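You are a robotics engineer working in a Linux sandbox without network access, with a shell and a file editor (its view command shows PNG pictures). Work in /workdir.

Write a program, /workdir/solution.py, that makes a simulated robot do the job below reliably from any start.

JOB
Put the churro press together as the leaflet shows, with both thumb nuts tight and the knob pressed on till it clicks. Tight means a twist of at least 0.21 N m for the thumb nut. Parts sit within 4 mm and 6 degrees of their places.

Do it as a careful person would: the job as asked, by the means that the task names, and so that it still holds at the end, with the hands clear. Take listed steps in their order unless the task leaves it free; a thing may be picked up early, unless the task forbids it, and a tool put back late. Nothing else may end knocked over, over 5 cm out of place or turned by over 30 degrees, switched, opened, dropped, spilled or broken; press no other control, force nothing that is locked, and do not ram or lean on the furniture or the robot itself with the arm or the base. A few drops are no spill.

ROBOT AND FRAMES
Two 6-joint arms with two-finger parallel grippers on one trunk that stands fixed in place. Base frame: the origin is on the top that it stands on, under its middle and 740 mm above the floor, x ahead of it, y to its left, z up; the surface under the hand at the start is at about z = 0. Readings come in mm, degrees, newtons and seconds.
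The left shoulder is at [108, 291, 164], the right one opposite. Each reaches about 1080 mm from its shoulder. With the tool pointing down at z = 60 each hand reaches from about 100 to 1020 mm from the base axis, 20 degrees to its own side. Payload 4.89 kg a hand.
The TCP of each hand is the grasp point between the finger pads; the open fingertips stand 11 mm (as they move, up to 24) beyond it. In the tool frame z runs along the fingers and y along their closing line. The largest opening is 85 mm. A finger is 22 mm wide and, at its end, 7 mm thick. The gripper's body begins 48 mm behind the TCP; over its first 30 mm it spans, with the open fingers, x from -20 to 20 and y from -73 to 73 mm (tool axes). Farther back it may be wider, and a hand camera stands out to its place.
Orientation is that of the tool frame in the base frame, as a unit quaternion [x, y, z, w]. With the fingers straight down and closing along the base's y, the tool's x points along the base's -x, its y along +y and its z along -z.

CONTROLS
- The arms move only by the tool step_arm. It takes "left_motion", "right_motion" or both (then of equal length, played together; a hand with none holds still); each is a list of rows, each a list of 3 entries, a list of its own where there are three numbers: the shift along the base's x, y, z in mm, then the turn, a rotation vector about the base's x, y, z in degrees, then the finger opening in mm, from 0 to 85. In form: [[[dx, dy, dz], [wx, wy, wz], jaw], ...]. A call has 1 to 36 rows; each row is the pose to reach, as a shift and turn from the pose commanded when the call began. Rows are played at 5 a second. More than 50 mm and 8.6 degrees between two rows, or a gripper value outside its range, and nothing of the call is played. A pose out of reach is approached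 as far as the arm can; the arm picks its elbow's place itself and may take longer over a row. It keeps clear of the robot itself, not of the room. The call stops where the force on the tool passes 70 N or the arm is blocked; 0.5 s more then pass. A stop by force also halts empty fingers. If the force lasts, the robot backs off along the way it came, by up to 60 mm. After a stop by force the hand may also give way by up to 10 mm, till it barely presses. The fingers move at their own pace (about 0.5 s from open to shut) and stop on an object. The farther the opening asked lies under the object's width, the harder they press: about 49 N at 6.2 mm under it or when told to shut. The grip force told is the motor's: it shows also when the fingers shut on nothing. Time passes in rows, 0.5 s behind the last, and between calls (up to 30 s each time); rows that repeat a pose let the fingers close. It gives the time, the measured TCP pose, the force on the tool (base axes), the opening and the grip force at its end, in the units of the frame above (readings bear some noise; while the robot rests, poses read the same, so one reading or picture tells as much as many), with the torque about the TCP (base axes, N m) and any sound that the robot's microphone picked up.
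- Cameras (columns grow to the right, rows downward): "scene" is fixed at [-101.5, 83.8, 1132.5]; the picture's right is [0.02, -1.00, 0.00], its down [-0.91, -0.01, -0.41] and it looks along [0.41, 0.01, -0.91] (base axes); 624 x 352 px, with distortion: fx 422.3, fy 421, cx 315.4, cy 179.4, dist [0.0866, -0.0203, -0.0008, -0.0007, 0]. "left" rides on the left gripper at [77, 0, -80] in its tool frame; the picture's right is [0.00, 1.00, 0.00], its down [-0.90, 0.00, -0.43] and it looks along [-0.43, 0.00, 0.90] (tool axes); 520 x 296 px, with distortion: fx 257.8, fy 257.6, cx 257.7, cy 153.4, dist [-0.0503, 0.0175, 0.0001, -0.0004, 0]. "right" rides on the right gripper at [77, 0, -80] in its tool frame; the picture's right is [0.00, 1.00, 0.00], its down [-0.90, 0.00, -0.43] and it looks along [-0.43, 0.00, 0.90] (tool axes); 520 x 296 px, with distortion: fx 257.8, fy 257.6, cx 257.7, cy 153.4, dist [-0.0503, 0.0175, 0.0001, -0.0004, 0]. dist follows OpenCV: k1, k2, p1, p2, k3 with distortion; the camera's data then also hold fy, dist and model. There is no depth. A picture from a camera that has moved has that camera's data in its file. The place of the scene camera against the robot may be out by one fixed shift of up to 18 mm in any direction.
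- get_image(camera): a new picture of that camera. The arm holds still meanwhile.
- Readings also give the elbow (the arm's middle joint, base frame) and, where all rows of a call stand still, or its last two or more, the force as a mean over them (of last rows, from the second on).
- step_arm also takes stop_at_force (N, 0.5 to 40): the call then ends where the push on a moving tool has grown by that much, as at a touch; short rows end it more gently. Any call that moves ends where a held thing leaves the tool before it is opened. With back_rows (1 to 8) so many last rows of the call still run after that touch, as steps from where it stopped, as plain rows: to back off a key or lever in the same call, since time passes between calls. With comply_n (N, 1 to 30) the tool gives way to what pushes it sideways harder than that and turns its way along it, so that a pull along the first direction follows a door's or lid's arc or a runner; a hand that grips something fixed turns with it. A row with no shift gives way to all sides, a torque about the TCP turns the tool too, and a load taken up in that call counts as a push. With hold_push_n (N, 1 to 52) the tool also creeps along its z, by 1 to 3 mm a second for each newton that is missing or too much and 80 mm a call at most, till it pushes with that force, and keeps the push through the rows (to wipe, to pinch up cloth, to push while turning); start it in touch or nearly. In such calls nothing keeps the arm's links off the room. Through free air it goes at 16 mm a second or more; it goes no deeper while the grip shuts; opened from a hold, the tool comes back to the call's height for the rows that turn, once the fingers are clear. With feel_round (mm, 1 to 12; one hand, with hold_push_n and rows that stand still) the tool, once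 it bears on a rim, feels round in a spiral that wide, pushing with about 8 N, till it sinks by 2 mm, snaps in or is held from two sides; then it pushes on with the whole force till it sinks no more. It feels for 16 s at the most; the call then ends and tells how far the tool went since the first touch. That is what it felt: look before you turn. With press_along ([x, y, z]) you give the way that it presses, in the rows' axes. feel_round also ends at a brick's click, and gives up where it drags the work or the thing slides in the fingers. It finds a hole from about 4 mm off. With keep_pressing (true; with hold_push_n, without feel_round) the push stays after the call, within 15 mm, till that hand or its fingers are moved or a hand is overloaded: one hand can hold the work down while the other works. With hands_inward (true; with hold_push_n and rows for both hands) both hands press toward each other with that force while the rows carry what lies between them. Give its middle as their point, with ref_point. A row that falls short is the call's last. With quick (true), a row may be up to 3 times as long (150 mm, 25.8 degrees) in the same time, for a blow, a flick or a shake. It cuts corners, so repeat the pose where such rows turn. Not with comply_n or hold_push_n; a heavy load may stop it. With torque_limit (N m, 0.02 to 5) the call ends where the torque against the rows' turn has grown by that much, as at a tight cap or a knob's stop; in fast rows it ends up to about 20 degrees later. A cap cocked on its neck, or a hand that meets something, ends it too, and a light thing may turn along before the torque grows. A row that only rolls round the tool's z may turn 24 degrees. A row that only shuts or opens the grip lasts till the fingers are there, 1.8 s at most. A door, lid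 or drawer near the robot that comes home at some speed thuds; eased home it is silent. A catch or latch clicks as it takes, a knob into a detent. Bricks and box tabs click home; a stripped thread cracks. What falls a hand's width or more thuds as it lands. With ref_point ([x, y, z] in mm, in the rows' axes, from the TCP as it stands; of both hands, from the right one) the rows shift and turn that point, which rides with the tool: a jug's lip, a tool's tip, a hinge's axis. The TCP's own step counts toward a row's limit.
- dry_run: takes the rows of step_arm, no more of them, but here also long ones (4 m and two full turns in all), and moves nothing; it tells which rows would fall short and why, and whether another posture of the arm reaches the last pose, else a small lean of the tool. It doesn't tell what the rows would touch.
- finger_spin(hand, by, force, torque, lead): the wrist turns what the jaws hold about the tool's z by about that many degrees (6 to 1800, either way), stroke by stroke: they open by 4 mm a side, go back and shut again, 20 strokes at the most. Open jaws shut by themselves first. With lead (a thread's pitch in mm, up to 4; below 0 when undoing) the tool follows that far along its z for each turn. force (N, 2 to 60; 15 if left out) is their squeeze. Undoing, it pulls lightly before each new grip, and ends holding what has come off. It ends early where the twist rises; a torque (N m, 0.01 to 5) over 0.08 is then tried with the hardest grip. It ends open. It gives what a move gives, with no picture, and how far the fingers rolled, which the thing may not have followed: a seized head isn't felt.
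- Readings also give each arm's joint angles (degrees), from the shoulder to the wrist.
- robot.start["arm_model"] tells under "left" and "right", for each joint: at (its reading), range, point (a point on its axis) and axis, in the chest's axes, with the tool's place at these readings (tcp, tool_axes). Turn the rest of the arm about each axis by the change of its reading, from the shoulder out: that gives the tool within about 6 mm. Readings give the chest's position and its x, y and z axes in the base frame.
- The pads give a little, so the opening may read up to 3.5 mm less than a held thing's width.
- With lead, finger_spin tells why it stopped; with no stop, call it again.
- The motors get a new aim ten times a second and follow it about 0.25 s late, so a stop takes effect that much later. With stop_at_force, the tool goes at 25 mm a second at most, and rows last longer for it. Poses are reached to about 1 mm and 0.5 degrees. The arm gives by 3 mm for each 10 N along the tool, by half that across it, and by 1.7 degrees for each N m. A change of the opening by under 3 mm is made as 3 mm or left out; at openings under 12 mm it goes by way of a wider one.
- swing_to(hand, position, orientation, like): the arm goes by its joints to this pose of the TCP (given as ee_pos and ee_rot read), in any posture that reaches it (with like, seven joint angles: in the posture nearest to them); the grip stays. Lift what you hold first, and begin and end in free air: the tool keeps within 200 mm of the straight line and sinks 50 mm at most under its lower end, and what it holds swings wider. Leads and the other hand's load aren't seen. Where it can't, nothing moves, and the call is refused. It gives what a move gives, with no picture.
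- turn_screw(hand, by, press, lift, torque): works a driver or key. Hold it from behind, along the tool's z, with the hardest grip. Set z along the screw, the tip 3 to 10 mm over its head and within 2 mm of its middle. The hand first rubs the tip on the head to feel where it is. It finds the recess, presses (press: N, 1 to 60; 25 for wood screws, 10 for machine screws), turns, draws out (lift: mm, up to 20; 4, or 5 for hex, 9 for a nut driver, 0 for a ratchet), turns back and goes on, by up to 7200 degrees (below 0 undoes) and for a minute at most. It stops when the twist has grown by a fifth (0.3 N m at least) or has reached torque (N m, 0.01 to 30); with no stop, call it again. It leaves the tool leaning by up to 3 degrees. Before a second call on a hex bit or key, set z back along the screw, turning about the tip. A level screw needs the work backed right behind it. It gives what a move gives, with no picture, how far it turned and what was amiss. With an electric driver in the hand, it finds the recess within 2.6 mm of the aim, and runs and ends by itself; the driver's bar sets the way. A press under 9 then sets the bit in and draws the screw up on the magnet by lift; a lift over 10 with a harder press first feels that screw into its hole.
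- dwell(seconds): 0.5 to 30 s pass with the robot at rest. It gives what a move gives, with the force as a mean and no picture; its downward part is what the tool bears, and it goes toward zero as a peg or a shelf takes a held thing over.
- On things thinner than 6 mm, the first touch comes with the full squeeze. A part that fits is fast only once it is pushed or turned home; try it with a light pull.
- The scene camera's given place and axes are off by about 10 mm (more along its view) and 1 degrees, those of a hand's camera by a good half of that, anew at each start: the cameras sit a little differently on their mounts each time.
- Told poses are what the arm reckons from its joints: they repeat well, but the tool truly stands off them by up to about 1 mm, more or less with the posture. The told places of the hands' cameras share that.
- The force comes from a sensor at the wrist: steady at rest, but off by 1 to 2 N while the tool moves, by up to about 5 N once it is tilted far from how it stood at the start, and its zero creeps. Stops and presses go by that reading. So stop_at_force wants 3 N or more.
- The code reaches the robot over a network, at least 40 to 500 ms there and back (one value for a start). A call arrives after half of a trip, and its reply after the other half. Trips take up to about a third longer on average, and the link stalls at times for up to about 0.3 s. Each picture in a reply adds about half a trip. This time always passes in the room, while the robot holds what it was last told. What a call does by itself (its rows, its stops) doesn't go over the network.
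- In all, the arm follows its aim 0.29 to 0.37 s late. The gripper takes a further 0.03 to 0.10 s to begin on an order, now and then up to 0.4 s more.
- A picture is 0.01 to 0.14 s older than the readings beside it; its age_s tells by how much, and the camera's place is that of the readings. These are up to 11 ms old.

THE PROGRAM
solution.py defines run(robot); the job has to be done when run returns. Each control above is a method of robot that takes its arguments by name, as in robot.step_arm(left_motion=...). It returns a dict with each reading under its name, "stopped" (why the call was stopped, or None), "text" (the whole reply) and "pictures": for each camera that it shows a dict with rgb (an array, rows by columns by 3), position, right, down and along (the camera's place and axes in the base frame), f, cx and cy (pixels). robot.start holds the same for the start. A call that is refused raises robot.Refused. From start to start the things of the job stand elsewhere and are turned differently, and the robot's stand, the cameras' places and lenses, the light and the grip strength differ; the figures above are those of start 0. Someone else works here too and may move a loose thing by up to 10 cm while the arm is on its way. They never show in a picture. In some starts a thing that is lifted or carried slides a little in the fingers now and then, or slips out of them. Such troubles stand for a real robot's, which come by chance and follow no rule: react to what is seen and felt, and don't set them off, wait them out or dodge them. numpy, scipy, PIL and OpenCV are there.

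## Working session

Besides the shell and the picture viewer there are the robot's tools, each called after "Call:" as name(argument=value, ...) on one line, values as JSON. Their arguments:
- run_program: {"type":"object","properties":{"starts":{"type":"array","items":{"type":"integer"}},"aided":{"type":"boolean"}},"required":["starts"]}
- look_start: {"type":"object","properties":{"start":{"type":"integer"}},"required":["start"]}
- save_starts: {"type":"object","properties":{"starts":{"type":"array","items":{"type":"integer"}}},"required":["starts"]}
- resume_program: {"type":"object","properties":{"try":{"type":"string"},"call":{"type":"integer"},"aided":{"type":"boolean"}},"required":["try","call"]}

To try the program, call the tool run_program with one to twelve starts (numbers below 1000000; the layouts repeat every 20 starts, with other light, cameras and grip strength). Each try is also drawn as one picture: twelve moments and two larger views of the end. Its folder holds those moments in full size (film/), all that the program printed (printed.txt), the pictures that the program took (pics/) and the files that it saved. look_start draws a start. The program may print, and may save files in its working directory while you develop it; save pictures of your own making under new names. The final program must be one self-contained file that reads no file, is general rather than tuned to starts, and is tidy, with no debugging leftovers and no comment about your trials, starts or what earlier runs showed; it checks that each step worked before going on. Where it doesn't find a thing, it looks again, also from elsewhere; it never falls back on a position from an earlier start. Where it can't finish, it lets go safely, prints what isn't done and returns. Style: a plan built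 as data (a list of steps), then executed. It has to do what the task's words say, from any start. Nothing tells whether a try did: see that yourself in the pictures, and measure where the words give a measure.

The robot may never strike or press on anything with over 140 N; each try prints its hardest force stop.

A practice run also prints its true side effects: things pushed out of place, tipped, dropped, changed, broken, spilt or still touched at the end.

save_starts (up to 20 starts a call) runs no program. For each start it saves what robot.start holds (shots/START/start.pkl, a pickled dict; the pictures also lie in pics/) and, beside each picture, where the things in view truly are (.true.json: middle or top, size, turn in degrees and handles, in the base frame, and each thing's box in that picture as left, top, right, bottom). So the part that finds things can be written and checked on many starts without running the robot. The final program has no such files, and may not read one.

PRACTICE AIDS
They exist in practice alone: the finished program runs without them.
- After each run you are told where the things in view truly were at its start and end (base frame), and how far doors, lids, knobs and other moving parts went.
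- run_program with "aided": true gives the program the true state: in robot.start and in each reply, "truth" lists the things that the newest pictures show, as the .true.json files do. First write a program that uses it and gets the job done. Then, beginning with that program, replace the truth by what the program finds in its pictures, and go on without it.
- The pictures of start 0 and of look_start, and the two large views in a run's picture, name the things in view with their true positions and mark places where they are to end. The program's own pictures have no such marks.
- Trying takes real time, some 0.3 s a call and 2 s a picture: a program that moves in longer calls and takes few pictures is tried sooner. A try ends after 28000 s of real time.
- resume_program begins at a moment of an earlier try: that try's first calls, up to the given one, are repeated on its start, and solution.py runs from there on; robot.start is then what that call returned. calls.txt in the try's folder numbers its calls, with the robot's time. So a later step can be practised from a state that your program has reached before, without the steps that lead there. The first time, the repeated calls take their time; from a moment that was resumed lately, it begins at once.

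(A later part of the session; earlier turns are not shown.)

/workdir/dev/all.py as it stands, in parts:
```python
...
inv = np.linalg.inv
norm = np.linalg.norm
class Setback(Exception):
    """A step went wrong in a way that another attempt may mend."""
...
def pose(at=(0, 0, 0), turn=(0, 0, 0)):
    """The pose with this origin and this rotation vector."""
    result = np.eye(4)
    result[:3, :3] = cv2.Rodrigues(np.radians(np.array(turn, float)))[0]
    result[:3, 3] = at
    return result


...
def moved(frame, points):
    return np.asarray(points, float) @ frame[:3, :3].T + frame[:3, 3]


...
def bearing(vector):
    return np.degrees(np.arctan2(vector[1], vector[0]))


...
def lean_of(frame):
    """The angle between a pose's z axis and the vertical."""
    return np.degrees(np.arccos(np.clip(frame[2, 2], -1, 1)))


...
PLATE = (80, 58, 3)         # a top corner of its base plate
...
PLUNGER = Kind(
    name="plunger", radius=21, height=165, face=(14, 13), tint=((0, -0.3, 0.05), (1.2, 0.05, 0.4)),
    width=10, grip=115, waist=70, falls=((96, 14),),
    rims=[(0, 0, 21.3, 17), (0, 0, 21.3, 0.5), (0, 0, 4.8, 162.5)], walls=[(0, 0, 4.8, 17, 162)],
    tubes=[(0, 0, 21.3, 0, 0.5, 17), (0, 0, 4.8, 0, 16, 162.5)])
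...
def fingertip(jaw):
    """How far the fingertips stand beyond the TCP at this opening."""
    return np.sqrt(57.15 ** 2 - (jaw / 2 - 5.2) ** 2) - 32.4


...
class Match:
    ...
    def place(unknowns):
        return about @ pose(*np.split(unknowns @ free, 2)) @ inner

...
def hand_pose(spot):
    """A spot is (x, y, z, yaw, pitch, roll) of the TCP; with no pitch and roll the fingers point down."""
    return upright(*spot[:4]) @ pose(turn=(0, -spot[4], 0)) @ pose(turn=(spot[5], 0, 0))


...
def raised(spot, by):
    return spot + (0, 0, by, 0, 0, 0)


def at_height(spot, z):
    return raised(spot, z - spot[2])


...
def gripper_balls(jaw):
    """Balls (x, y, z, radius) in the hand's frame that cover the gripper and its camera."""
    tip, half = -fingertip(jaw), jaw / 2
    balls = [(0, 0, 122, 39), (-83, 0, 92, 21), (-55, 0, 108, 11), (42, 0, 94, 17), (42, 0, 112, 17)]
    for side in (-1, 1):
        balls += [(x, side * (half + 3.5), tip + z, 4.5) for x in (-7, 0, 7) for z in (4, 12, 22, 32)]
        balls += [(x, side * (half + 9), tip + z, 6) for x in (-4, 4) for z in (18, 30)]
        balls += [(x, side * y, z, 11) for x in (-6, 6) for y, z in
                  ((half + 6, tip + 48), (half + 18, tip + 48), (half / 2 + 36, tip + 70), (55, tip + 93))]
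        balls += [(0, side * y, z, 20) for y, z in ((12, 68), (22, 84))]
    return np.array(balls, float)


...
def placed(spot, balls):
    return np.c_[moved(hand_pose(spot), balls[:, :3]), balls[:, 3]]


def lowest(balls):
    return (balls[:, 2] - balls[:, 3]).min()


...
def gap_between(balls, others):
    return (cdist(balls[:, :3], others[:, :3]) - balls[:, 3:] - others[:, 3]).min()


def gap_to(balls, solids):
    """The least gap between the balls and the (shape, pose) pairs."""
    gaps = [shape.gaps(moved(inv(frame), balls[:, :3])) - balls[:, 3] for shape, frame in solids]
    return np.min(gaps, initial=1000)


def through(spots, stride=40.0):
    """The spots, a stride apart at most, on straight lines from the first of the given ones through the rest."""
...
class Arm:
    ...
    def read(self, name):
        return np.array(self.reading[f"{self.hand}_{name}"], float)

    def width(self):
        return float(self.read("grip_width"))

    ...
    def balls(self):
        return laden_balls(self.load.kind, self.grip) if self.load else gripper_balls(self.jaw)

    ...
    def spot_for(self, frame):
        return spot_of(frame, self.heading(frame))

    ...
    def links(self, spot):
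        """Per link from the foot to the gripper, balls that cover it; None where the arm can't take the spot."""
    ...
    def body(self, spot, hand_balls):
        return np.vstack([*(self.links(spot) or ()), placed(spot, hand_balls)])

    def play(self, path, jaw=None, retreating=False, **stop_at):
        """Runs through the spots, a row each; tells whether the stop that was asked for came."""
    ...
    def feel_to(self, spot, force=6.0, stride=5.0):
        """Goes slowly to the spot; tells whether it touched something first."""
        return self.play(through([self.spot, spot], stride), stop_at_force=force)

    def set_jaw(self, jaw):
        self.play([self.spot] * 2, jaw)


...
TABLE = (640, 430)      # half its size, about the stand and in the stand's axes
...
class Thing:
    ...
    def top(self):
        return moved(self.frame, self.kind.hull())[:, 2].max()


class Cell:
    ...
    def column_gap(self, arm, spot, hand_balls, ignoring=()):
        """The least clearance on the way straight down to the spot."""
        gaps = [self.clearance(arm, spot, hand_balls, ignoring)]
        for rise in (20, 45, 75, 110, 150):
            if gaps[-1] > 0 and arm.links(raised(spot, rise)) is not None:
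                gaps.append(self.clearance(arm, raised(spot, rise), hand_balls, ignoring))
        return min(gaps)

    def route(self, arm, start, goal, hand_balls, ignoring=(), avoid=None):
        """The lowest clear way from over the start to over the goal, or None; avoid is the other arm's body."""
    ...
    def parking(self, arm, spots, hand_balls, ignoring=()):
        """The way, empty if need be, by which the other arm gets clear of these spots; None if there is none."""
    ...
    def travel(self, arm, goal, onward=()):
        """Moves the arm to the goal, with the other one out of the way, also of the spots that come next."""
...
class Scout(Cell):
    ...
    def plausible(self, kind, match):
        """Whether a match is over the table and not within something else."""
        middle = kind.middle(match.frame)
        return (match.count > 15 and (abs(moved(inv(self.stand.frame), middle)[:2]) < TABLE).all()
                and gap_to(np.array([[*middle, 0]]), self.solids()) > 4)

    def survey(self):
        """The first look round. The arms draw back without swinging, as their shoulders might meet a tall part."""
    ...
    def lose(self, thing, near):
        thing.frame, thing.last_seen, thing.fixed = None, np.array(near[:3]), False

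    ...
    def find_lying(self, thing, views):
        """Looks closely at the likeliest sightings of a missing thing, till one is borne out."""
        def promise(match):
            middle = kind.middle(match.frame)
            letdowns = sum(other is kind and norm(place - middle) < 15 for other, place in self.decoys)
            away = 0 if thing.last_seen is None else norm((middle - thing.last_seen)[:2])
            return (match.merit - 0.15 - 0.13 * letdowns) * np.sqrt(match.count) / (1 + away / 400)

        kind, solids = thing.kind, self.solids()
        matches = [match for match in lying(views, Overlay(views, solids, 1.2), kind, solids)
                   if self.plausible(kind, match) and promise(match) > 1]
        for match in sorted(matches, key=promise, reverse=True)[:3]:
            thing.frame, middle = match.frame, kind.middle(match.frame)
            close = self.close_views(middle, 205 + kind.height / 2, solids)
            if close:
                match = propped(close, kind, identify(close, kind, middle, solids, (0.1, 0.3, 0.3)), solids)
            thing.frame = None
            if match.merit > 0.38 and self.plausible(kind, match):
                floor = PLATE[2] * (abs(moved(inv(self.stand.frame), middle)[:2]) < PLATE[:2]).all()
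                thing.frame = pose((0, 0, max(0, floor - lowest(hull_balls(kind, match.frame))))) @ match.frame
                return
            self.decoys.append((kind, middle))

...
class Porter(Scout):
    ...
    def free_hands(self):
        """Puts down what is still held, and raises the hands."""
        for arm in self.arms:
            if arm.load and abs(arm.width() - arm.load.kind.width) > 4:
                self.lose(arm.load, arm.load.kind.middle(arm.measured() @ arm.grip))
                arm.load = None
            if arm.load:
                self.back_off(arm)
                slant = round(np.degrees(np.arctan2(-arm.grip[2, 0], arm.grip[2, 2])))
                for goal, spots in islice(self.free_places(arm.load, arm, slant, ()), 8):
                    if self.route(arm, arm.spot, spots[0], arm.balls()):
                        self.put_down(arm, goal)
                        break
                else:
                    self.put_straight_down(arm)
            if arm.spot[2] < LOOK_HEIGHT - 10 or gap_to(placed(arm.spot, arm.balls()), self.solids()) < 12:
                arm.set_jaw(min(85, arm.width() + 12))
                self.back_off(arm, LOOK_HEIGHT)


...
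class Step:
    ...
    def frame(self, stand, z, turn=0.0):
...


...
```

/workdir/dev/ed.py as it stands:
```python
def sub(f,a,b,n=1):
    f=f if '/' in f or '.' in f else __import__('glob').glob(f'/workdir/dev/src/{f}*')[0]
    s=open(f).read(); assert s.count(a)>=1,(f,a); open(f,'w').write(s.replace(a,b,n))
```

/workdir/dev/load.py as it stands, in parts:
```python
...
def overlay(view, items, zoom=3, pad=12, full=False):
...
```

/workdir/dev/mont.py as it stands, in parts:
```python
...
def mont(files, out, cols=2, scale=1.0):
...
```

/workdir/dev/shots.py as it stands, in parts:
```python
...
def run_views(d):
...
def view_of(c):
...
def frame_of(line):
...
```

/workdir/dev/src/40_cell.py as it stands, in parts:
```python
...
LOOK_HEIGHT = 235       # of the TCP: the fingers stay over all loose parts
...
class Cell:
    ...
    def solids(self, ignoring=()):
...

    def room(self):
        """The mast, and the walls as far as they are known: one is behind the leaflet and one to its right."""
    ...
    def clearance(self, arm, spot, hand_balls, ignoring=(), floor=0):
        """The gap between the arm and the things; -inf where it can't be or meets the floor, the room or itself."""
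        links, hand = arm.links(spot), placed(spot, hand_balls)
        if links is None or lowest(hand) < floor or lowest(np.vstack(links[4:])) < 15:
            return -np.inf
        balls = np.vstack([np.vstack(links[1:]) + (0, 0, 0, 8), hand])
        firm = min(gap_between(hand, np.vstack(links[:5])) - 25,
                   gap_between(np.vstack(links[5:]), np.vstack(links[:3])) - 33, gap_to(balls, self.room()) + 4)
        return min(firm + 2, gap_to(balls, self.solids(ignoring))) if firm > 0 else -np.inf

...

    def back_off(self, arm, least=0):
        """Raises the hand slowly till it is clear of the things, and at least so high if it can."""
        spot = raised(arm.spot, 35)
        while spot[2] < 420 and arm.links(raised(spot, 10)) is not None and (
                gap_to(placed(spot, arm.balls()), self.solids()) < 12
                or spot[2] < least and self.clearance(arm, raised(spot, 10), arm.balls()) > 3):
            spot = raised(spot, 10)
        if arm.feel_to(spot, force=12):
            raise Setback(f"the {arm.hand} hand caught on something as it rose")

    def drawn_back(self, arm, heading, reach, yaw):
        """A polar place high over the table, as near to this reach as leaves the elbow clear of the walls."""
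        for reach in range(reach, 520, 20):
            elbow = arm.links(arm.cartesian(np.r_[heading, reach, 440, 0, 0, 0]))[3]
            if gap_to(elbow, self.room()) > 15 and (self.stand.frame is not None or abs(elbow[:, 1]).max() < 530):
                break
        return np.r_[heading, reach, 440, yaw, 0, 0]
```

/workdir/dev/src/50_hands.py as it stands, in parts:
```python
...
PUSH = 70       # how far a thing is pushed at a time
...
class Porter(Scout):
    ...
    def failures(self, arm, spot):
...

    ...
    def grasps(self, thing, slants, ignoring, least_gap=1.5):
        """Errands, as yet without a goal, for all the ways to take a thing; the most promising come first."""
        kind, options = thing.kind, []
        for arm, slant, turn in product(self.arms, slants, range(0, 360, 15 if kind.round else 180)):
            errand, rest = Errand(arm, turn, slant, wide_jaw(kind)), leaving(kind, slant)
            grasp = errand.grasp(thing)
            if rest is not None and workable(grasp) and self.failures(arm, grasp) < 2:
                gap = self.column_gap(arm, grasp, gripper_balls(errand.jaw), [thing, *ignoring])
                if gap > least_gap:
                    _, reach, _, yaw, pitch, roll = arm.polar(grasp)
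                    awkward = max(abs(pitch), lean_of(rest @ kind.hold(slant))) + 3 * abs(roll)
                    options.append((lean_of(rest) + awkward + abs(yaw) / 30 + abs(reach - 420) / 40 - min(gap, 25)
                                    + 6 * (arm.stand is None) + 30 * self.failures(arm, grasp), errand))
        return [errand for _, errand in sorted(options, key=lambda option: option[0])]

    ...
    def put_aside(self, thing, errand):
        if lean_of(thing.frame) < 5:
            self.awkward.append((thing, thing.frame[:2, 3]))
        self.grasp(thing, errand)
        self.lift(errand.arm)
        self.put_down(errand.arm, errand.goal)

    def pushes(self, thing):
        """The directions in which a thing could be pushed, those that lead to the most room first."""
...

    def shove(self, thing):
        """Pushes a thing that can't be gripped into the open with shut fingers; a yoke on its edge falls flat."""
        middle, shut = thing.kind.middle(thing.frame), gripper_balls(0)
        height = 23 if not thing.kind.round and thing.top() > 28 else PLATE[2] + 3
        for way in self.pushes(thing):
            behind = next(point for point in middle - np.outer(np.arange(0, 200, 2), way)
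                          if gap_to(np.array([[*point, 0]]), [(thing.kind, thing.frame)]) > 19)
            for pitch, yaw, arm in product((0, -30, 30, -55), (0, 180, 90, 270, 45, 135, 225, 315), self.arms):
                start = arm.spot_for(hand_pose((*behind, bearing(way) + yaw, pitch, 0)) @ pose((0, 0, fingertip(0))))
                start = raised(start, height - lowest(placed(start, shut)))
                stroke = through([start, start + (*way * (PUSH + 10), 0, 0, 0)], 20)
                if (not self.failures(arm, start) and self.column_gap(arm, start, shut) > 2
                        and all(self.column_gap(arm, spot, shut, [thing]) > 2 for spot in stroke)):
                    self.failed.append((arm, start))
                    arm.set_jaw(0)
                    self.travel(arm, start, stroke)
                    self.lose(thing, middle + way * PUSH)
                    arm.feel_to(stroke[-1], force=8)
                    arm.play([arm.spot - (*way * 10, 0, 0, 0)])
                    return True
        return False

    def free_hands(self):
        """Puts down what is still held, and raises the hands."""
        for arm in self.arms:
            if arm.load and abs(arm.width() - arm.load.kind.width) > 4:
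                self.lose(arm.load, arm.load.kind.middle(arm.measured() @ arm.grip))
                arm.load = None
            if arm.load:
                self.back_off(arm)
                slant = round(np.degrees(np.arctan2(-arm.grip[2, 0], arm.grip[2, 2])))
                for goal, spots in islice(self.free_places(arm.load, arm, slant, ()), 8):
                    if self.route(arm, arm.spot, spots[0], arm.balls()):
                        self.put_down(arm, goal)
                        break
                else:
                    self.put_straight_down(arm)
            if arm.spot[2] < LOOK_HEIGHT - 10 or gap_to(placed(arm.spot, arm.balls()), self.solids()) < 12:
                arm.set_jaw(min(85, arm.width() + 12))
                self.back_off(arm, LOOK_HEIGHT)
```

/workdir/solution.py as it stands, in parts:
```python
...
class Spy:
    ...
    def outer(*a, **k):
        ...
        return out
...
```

```bash
cd /workdir/dev; export OMP_NUM_THREADS=1; cp -r src src_v2; python - <<'EOF'
from ed import sub
sub('30','(half / 2 + 36, tip + 70), (55, tip + 93))]','(half / 2 + 38, tip + 70), (58, tip + 93))]')
sub('40','np.vstack(links[:3])) - 33,','np.vstack(links[:3])) - 44,')
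s=open('src/40_cell.py').read()
a=s.index('    def back_off'); b=s.index('    def drawn_back')
s=s[:a]+'''    def back_off(self, arm, least=0):
        """Raises the hand slowly till it is clear of the things, and to the least height if there is room."""
        def roomy(spot):
            apart = gap_between(arm.body(spot, arm.balls()), other.body(other.spot, other.balls()))
            return spot[2] < max(least, arm.spot[2] + 40) and apart > 30 and self.clearance(arm, spot, arm.balls()) > 3

        spot, other = arm.spot, self.other(arm)
        while spot[2] < 420 and arm.links(raised(spot, 10)) is not None and (
                gap_to(placed(spot, arm.balls()), self.solids()) < 12 or roomy(raised(spot, 10))):
            spot = raised(spot, 10)
        if spot[2] > arm.spot[2] and arm.feel_to(spot, force=12):
            raise Setback(f"the {arm.hand} hand caught on something as it rose")

'''+s[b:]
open('src/40_cell.py','w').write(s)
sub('50','''            if arm.spot[2] < LOOK_HEIGHT - 10 or gap_to(placed(arm.spot, arm.balls()), self.solids()) < 12:
                arm.set_jaw(min(85, arm.width() + 12))
                self.back_off(arm, LOOK_HEIGHT)
''','''            if arm.width() > arm.jaw + 2:
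                arm.set_jaw(min(85, arm.width() + 12))
            self.back_off(arm, LOOK_HEIGHT)
''')
EOF
grep -n "back_off" src/*.py
```

```text
src/40_cell.py:149:    def back_off(self, arm, least=0):
src/50_hands.py:199:            self.back_off(arm)
src/50_hands.py:274:                self.back_off(arm)
src/50_hands.py:284:            self.back_off(arm, LOOK_HEIGHT)
src/60_job.py:169:        self.back_off(arm)
```

```bash
cd /workdir/dev; export OMP_NUM_THREADS=1; python - <<'EOF'
from ed import sub
sub('40','return spot[2] < max(least, arm.spot[2] + 40) and apart','return spot[2] < least + 5 and apart')
s=open('src/50_hands.py').read()
a=s.index('    def shove'); b=s.index('    def free_hands')
s=s[:a]+'''    def strokes(self, thing):
        """The ways to push a thing with shut fingertips, as (arm, spots): from behind it, or else from on top."""
        middle, shut = thing.kind.middle(thing.frame), gripper_balls(0)
        height = 23 if not thing.kind.round and thing.top() > 28 else PLATE[2] + 3
        for share, way in product((1, 0.7, 0.4, 0), self.pushes(thing)):
            behind = next(far for far in range(0, 200, 2)
                          if gap_to(np.array([[*(middle - far * way), 0]]), [(thing.kind, thing.frame)]) > 19)
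            tips = middle - share * behind * way
            for pitch, yaw, arm in product((0, -30, 30, -55), (0, 180, 90, 270, 45, 135, 225, 315), self.arms):
                start = arm.spot_for(hand_pose((*tips, bearing(way) + yaw, pitch, 0)) @ pose((0, 0, fingertip(0))))
                start = raised(start, height - lowest(placed(start, shut)))
                while start[2] < 120 and gap_to(placed(raised(start, 4), shut), [(thing.kind, thing.frame)]) < 0:
                    start = raised(start, 2)
                stroke = through([start, start + (*way * (PUSH + 10), 0, 0, 0)], 20)
                if not self.failures(arm, start) and all(
                        self.column_gap(arm, spot, shut, [thing]) > 2 for spot in [start, *stroke]):
                    yield arm, [start, *stroke]

    def shove(self, thing):
        """Pushes a thing that can't be gripped into the open; a yoke on its edge falls flat."""
        for arm, (start, *stroke) in islice(self.strokes(thing), 12):
            over = raised(start, thing.top() + 15 - lowest(placed(start, gripper_balls(0))))
            path = self.route(arm, arm.spot, over, gripper_balls(0))
            if path and self.parking(arm, [*path, start, *stroke], gripper_balls(0)) is not None:
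                self.failed.append((arm, start))
                arm.set_jaw(0)
                self.travel(arm, over, [start, *stroke])
                self.lose(thing, thing.kind.middle(thing.frame) + (stroke[-1] - start)[:3] / 2)
                arm.feel_to(raised(start, -2), force=4, stride=2)
                arm.feel_to(at_height(stroke[-1], arm.spot[2]), force=10)
                arm.play([arm.spot + (start - stroke[-1]) / 8 + (0, 0, 5, 0, 0, 0)])
                return True
        return False

'''+s[b:]
open('src/50_hands.py','w').write(s)
sub('50','''        kind, options = thing.kind, []
''','''        kind, options = thing.kind, []
        if sum(norm(place[:3] - kind.middle(thing.frame)) < 40 for _, place in self.failed) > 3:
            return []
''')
sub('50','''        if lean_of(thing.frame) < 5:
            self.awkward.append((thing, thing.frame[:2, 3]))
''','''        if lean_of(errand.goal) > lean_of(thing.frame) - 5:
            self.awkward.append((thing, thing.kind.middle(thing.frame)[:2]))
''')
# finding
sub('45','''        middle = kind.middle(match.frame)
        return (match.count > 15 and (abs(moved(inv(self.stand.frame), middle)[:2]) < TABLE).all()
                and gap_to(np.array([[*middle, 0]]), self.solids()) > 4)
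''','''        middle = kind.middle(match.frame)
        core = np.c_[moved(match.frame, np.outer((0.2, 0.5, 0.8), (0, 0, kind.height))), (-4, 0, -4)]
        return (match.count > 15 and (abs(moved(inv(self.stand.frame), middle)[:2]) < TABLE).all()
                and gap_to(core, self.solids()) > 4)
''')
sub('45','''            if match.merit > 0.38 and self.plausible(kind, match):''','''            if match.merit > (0.38 if close else 0.55) and self.plausible(kind, match):''')
EOF
python - <<'EOF'
from shots import *
V=run_views('029_start19'); ims=[]
I=[c['i'] for c in V if any('idn plunger' in l for l in c['lines'])]; print(I)
for j in I[:2]:
    for c in V[j-2:j+1]:
        l=[l for l in V[j]['lines'] if 'idn' in l][0]; ims.append(overlay(view_of(c),[(PLUNGER,frame_of(l))],zoom=1,full=True))
mont(ims,M,3)
EOF
```

```text
[123, 132, 135, 151, 184]
```

View /workdir/work/m.png

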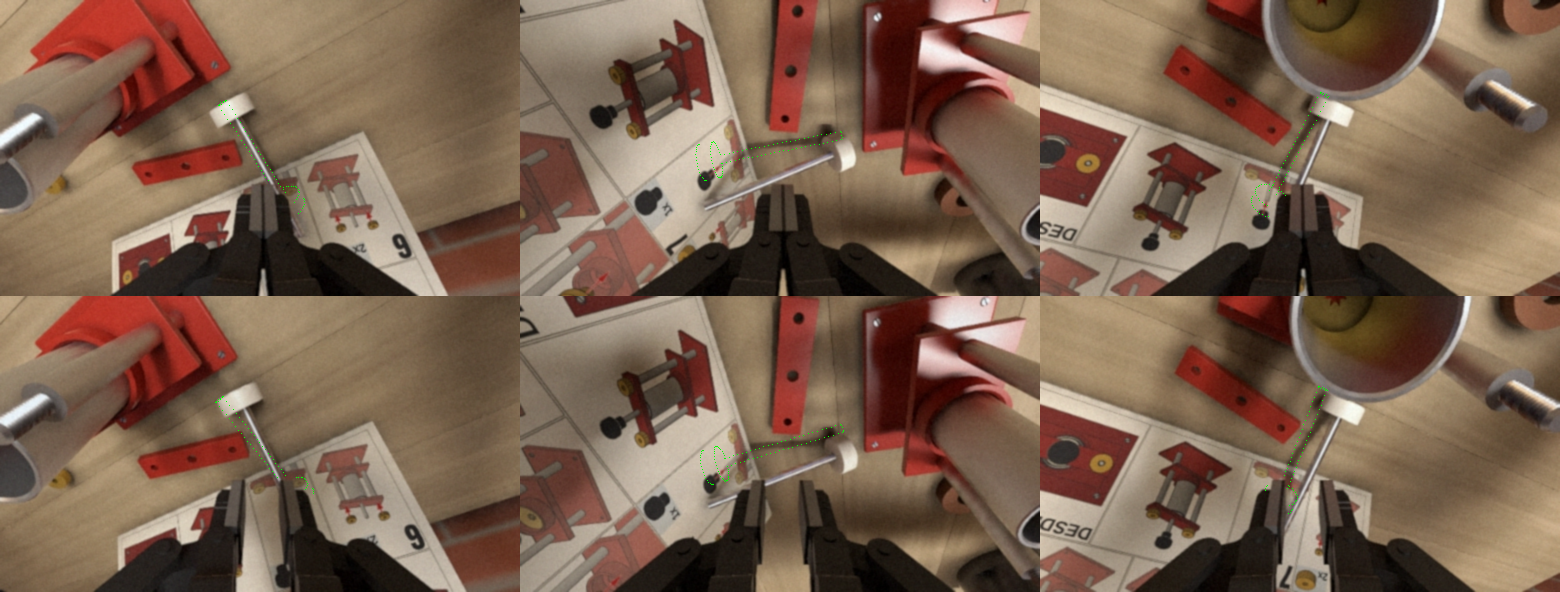

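```bash
cd /workdir/dev; wc -l src/*.py; cat src/10_shapes.py
```

```text
  291 src/10_shapes.py
  234 src/20_vision.py
  136 src/25_overlay.py
  212 src/30_arms.py
  168 src/40_cell.py
  177 src/45_scout.py
  298 src/50_hands.py
  259 src/60_job.py
 1775 total
"""Assembles the table churro press: nozzle, barrel, plunger, yoke, two thumb nuts and the knob.

The hand cameras find everything by fitting the known outlines of the parts to the edges in their
pictures. Lengths are in mm, angles in degrees, and poses are 4 x 4 matrices in the base frame.
"""
from collections import Counter
from contextlib import suppress
from dataclasses import dataclass, field
from functools import cache, partial
from itertools import chain, islice, product

import cv2
import numpy as np
from scipy.optimize import least_squares
from scipy.spatial.distance import cdist
from scipy.spatial.transform import Rotation

inv = np.linalg.inv
norm = np.linalg.norm


class Setback(Exception):
    """A step went wrong in a way that another attempt may mend."""


class GiveUp(Exception):
    """The job cannot safely go on."""


# ---------------------------------------------------------------- geometry

def pose(at=(0, 0, 0), turn=(0, 0, 0)):
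    """The pose with this origin and this rotation vector."""
    result = np.eye(4)
    result[:3, :3] = cv2.Rodrigues(np.radians(np.array(turn, float)))[0]
    result[:3, 3] = at
    return result


def upright(x, y, z=0.0, yaw=0.0):
    return pose((x, y, z), (0, 0, yaw))


def moved(frame, points):
    return np.asarray(points, float) @ frame[:3, :3].T + frame[:3, 3]


def unit(vectors):
    return vectors / np.maximum(norm(vectors, axis=-1, keepdims=True), 1e-9)


def bearing(vector):
    return np.degrees(np.arctan2(vector[1], vector[0]))


def wrapped(angle, period=360):
    return (angle + period / 2) % period - period / 2


def lean_of(frame):
    """The angle between a pose's z axis and the vertical."""
    return np.degrees(np.arccos(np.clip(frame[2, 2], -1, 1)))


def grid(*axes):
    return np.stack(np.meshgrid(*axes, indexing="ij"), -1).reshape(-1, len(axes))


def spread(reach, step):
    return np.arange(-(reach // step), reach // step + 1) * step


# ---------------------------------------------------------------- shapes

@dataclass(eq=False)
class Shape:
    """The edges by which a thing shows in a picture, and the solids that hide what lies behind it."""
    lines: list = field(default_factory=list)   # straight edges: (from, to)
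    rims: list = field(default_factory=list)    # level circles: (x, y, radius, z)
    walls: list = field(default_factory=list)   # cylinders seen by their sides: (x, y, radius, z0, z1)
    dome: np.ndarray = None                     # profile of a convex round body: rows of (radius, z)
    boxes: list = field(default_factory=list)   # (low corner, high corner)
    tubes: list = field(default_factory=list)   # (x, y, outer radius, inner radius, z0, z1)
    balls: np.ndarray = None                    # rows of (x, y, z, radius)

    def outline(self, eye, step):
        """Points and tangents, about a step apart, of the edges that can be seen from the eye."""
        lines, points, tangents = list(self.lines), [], []
        for x, y, radius, z0, z1 in self.walls:
            towards = np.arctan2(eye[1] - y, eye[0] - x)
            aside = np.arccos(min(1.0, radius / np.hypot(eye[0] - x, eye[1] - y)))
            for angle in (towards - aside, towards + aside):
                foot = (x + radius * np.cos(angle), y + radius * np.sin(angle))
                lines.append(((*foot, z0), (*foot, z1)))
        for start, end in lines:
            run = np.subtract(end, start)
            count = int(max(3, norm(run) / step / 1.5))
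            points.append(start + np.outer((np.arange(count) + 1) / (count + 1), run))
            tangents.append(np.tile(unit(run), (count, 1)))
        for x, y, radius, z in self.rims:
            cos, sin = self.circle(radius, step)
            points.append(np.c_[x + radius * cos, y + radius * sin, z + 0 * cos])
            tangents.append(np.c_[-sin, cos, 0 * cos])
        if self.dome is not None:
            radius = self.dome[:, 0].max()
            sight = eye - (0, 0, self.dome[:, 1].mean())
            across = unit(np.cross(sight, (1e-3, 0, 1)))
            cos, sin = self.circle(radius, step)
            normals = (np.outer(cos, across) + np.outer(sin, np.cross(unit(sight), across))
                       + sight * radius / (sight @ sight))
            farthest = self.dome[(np.c_[norm(normals[:, :2], axis=1), normals[:, 2]] @ self.dome.T).argmax(1)]
            points.append(np.c_[unit(normals[:, :2]) * farthest[:, :1], farthest[:, 1]])
            tangents.append(unit(np.cross(normals, sight)))
        points, tangents = np.vstack(points), np.vstack(tangents)
        shown = ~self.hides(points, eye)
        return points[shown], tangents[shown]

    @staticmethod
    def circle(radius, step):
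        angles = np.linspace(0, 2 * np.pi, int(max(10, 2 * np.pi * radius / step)), endpoint=False)
        return np.cos(angles), np.sin(angles)

    def hides(self, points, eye, margin=-0.3):
        """Which points lie behind the solids, these being grown by the margin."""
        rays = eye - points
        rays = np.where(abs(rays) < 1e-6, 1e-6, rays)
        hidden = np.zeros(len(points), bool)

        def slab(low, high, axes):
            a = (np.subtract(low, margin) - points[:, axes]) / rays[:, axes]
            b = (np.add(high, margin) - points[:, axes]) / rays[:, axes]
            return np.minimum(a, b).max(1).clip(0), np.maximum(a, b).min(1).clip(None, 1)

        def disc(x, y, radius):
            offset = points[:, :2] - (x, y)
            a, b = (rays[:, :2] ** 2).sum(1), (offset * rays[:, :2]).sum(1)
            half = np.sqrt((b * b - a * ((offset ** 2).sum(1) - radius ** 2)).clip(0))
            return (-b - half) / a, (-b + half) / a

        for low, high in self.boxes:
            enter, leave = slab(low, high, [0, 1, 2])
            hidden |= enter < leave
        for x, y, outer, inner, z0, z1 in self.tubes:
            (enter, leave), (near, far) = slab([z0], [z1], [2]), disc(x, y, outer + margin)
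            enter, leave = np.maximum(enter, near), np.minimum(leave, far)
            near, far = disc(x, y, max(0, inner - margin) if inner else 0)
            hidden |= (enter < leave) & ((enter < near) | (leave > far))
        if self.balls is not None:
            centres = self.balls[:, :3] - eye
            along = (-unit(rays) @ centres.T).clip(0, norm(rays, axis=1)[:, None])
            square = along * (along + 2 * unit(rays) @ centres.T) + (centres ** 2).sum(1)
            hidden |= (square < (self.balls[:, 3] + margin) ** 2).any(1)
        return hidden

    def gaps(self, points):
        """The distance of each point from the solids, below zero within them."""
        points, beyond = np.asarray(points)[:, None], []
        if self.boxes:
            low, high = np.transpose(self.boxes, (1, 0, 2))
            beyond.append(np.maximum(low - points, points - high))
        if self.tubes:
            x, y, outer, _, z0, z1 = np.transpose(self.tubes)
            beyond.append(np.dstack([np.hypot(points[..., 0] - x, points[..., 1] - y) - outer,
                                     np.maximum(z0 - points[..., 2], points[..., 2] - z1)]))
        return np.hstack([norm(np.maximum(b, 0), axis=2) + np.minimum(b.max(2), 0) for b in beyond]).min(1)


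def rectangle(half_x, half_y, z):
    corners = [(half_x, half_y, z), (-half_x, half_y, z), (-half_x, -half_y, z), (half_x, -half_y, z)]
    return list(zip(corners, corners[1:] + corners[:1]))


def knob_profile():
    angles = np.linspace(0, np.pi / 2, 24)
    under = np.c_[16.9 + 2 * np.cos(angles), 17.4 - 2 * np.sin(angles)]
    over = np.c_[18.9 * np.cos(angles) ** 0.8, 25 + 9 * np.sin(angles) ** 0.8]
    return np.vstack([under, over])


@dataclass(eq=False)
class Kind(Shape):
    """A sort of loose thing; its frame has the origin at its foot and z up as it stands on the table."""
    name: str = ""
    radius: float = 0       # of the footprint
    height: float = 0
    face: tuple = None      # (radius, z) of a circle on which its colour shows
    tint: tuple = None      # bounds of log ratios to the table's colour: green, red to green, blue to green
    width: float = 0        # between the jaws
    grip: float = 0         # the fingertips' height over the foot
    waist: float = 0        # where a slanted hand takes it
    falls: tuple = ()       # the ways in which it may lie after a fall: (tilt, height of its middle)
    round: bool = True

    def hold(self, slant=0.0):
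        """The pose of a hand that holds the thing, slanted about the jaws' closing line, in the thing's frame."""
        sin, cos = abs(np.sin(np.radians(slant))), abs(np.cos(np.radians(slant)))
        steep = abs(slant) < 40
        depth = 11 if steep or sin < 0.1 else min(11, (min(self.radius, 15) - 1.5 - 11 * cos) / sin)
        least = 1.5 + depth * cos + 11 * sin        # keeps the corners of the pads off the table
        pivot = max(self.grip + depth if steep else self.waist, least) if abs(slant) < 90 else self.height - least
        return pose((0, 0, pivot), (0, -slant, 0)) @ pose((0, 0, fingertip(self.width) - depth))

    def middle(self, frame):
        return moved(frame, (0, 0, self.height / 2))

    def extent(self, frame):
        """How far it reaches from its middle along the table."""
        return max(self.radius, self.height / 2 * np.sin(np.radians(lean_of(frame))))

    @cache
    def hull(self):
        return np.vstack([self.outline(np.array(eye), 12)[0] for eye in ((500, 0, 900), (-500, 0, -900))])

    def rests(self):
        """The poses in which it may rest with its middle over the origin, the most upright one first."""
        return [pose((0, 0, z), (0, tilt, 0) if self.round else (tilt, 0, 0)) @ pose((0, 0, -self.height / 2))
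                for tilt, z in ((0, self.height / 2), *self.falls)]

    def alike_all_round(self, frame):
        return self.round and abs(frame[2, 2]) > 0.999

    def yaws(self, rest):
        """The yaws at which to look for it."""
        return [0] if self.alike_all_round(rest) else np.arange(0, 360 if self.round else 180, 260 / self.extent(rest))


POSTS = (-52, 52)           # along the stand's x
PLATE = (80, 58, 3)         # a top corner of its base plate
BRASS = ((-0.4, -0.25, -1), (0.7, 0.25, -0.05))

STAND = Shape(
    lines=rectangle(*PLATE) + rectangle(65.9, 34.8, 68) + rectangle(65.9, 34.8, 58.5),
    rims=[(0, 0, 32, 85.5), (0, 0, 26.1, 85.5), (0, 0, 26.1, 68), (0, 0, 16.6, 68)]
    + [(x, 0, 7.5, 177.8) for x in POSTS],
    walls=[(x, 0, 7.5, 72, 177) for x in POSTS] + [(x, 0, 3.9, 180, 197) for x in POSTS],
    boxes=[((-80, -58, 0), PLATE), ((-66, -35, 58.5), (66, 35, 68))],
    tubes=[(0, 0, 32, 27.5, 67, 85.5)] + [(x, 0, 7.5, 0, 0, 177.8) for x in POSTS]
    + [(x, 0, 4, 0, 177, 200) for x in POSTS])
LEAFLET = Shape(
    lines=[((-210, 97, 1), (210, 97, 1))] + [((x, 97, 1), (x, 0, 264)) for x in (-210, 210)],
    boxes=[((-210, -97 + k * 9.6, 0), (210, 97 - k * 9.6, 26.5 * (k + 1))) for k in range(10)])
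NOZZLE = Kind(
    name="nozzle", radius=25, height=23, face=(17, 21), tint=BRASS,
    width=50, grip=17, waist=21, falls=((45, 15), (90, 24.8), (180, 11.5)),
    rims=[(0, 0, 25, 23), (0, 0, 25, 15.2), (0, 0, 8.7, 0)], walls=[(0, 0, 10, 0, 12)],
    tubes=[(0, 0, 25, 0, 15.2, 23), (0, 0, 8.7, 0, 0, 16)])
BARREL = Kind(
    name="barrel", radius=25, height=100, face=(12, 90), tint=((-2, -0.25, -0.15), (0.2, 0.25, 0.35)),
    width=50, grip=66, waist=70, falls=((90, 25.4),),
    rims=[(0, 0, 25.3, 97.5), (0, 0, 22.2, 97.5), (0, 0, 25.3, 0)], walls=[(0, 0, 25.3, 0, 97)],
    tubes=[(0, 0, 25.3, 22.2, 0, 97.5)])
PLUNGER = Kind(
    name="plunger", radius=21, height=165, face=(14, 13), tint=((0, -0.3, 0.05), (1.2, 0.05, 0.4)),
    width=10, grip=115, waist=70, falls=((96, 14),),
    rims=[(0, 0, 21.3, 17), (0, 0, 21.3, 0.5), (0, 0, 4.8, 162.5)], walls=[(0, 0, 4.8, 17, 162)],
    tubes=[(0, 0, 21.3, 0, 0.5, 17), (0, 0, 4.8, 0, 16, 162.5)])
YOKE = Kind(
    name="yoke", radius=68, height=12, face=(11, 9), tint=((-2, 0.25, -0.3), (0.5, 2, 0.3)),
    width=32, grip=2.5, falls=((90, 16),), round=False,
    lines=rectangle(67.7, 15.9, 12) + rectangle(67.7, 15.9, 0),
    rims=[(0, 0, 5.8, 12)] + [(x, 0, 4.6, 12) for x in POSTS], boxes=[((-67.7, -15.9, 0), (67.7, 15.9, 12))])
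NUT = Kind(
    name="thumb nut", radius=15, height=15, face=(10, 12), tint=BRASS,
    width=29.6, grip=4, falls=((90, 14.9), (180, 7.3)),
    rims=[(0, 0, 14.85, 14.3), (0, 0, 14.85, 3.5), (0, 0, 4.2, 14.3), (0, 0, 10, 0), (0, 0, 4.2, 0)],
    tubes=[(0, 0, 14.85, 0, 3.5, 14.3), (0, 0, 10, 0, 0, 4)])
KNOB = Kind(
    name="knob", radius=19, height=34, face=(12, 25), tint=((-3, -0.25, -0.05), (-0.3, 0.15, 0.4)),
    width=38, grip=14, waist=22, falls=((65, 16), (80, 18), (99, 19), (180, 17)),
    rims=[(0, 0, 10.8, 0), (0, 0, 5.5, 0)], walls=[(0, 0, 10.8, 0, 15)], dome=knob_profile(),
    tubes=[(0, 0, 10.8, 0, 0, 32), (0, 0, 18.6, 0, 17.4, 25)])
RING = Kind(
    name="wooden ring", radius=36, height=20, face=(26, 20), tint=((-1, 0.1, -0.3), (0.1, 0.5, 0.1)),
    rims=[(0, 0, 36, 20), (0, 0, 17, 20), (0, 0, 36, 0)], tubes=[(0, 0, 36, 17, 0, 20)])


def fingertip(jaw):
    """How far the fingertips stand beyond the TCP at this opening."""
    return np.sqrt(57.15 ** 2 - (jaw / 2 - 5.2) ** 2) - 32.4


def fingers(jaw):
    """The gripper's fingers in the tool frame."""
    edges = (((11, 1, -1.6), (11, 6.7, -1.6)), ((11, 1.7, -36), (11, 6.7, -36)), ((9, 0.15, 1), (-9, 0.15, 1)),
             ((11, 6.7, -5), (11, 6.7, -33)), ((11, 1.65, -5), (11, 1.65, -33)), ((-11, 0.15, -5), (-11, 0.15, -33)))
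    blocks = (((-11, 0.2, -36), (11, 6.7, -1.6)), ((-8, 0.2, -80), (8, 14, -11)), ((-18, -12, -80), (18, 34, -41)))
    shape = Shape()
    for side in (-1, 1):
        shape.lines += list((np.array(edges) + (0, jaw / 2, fingertip(jaw))) * (1, side, 1))
        shape.boxes += list(np.sort((np.array(blocks) + (0, jaw / 2, fingertip(jaw))) * (1, side, 1), axis=1))
    return shape
```

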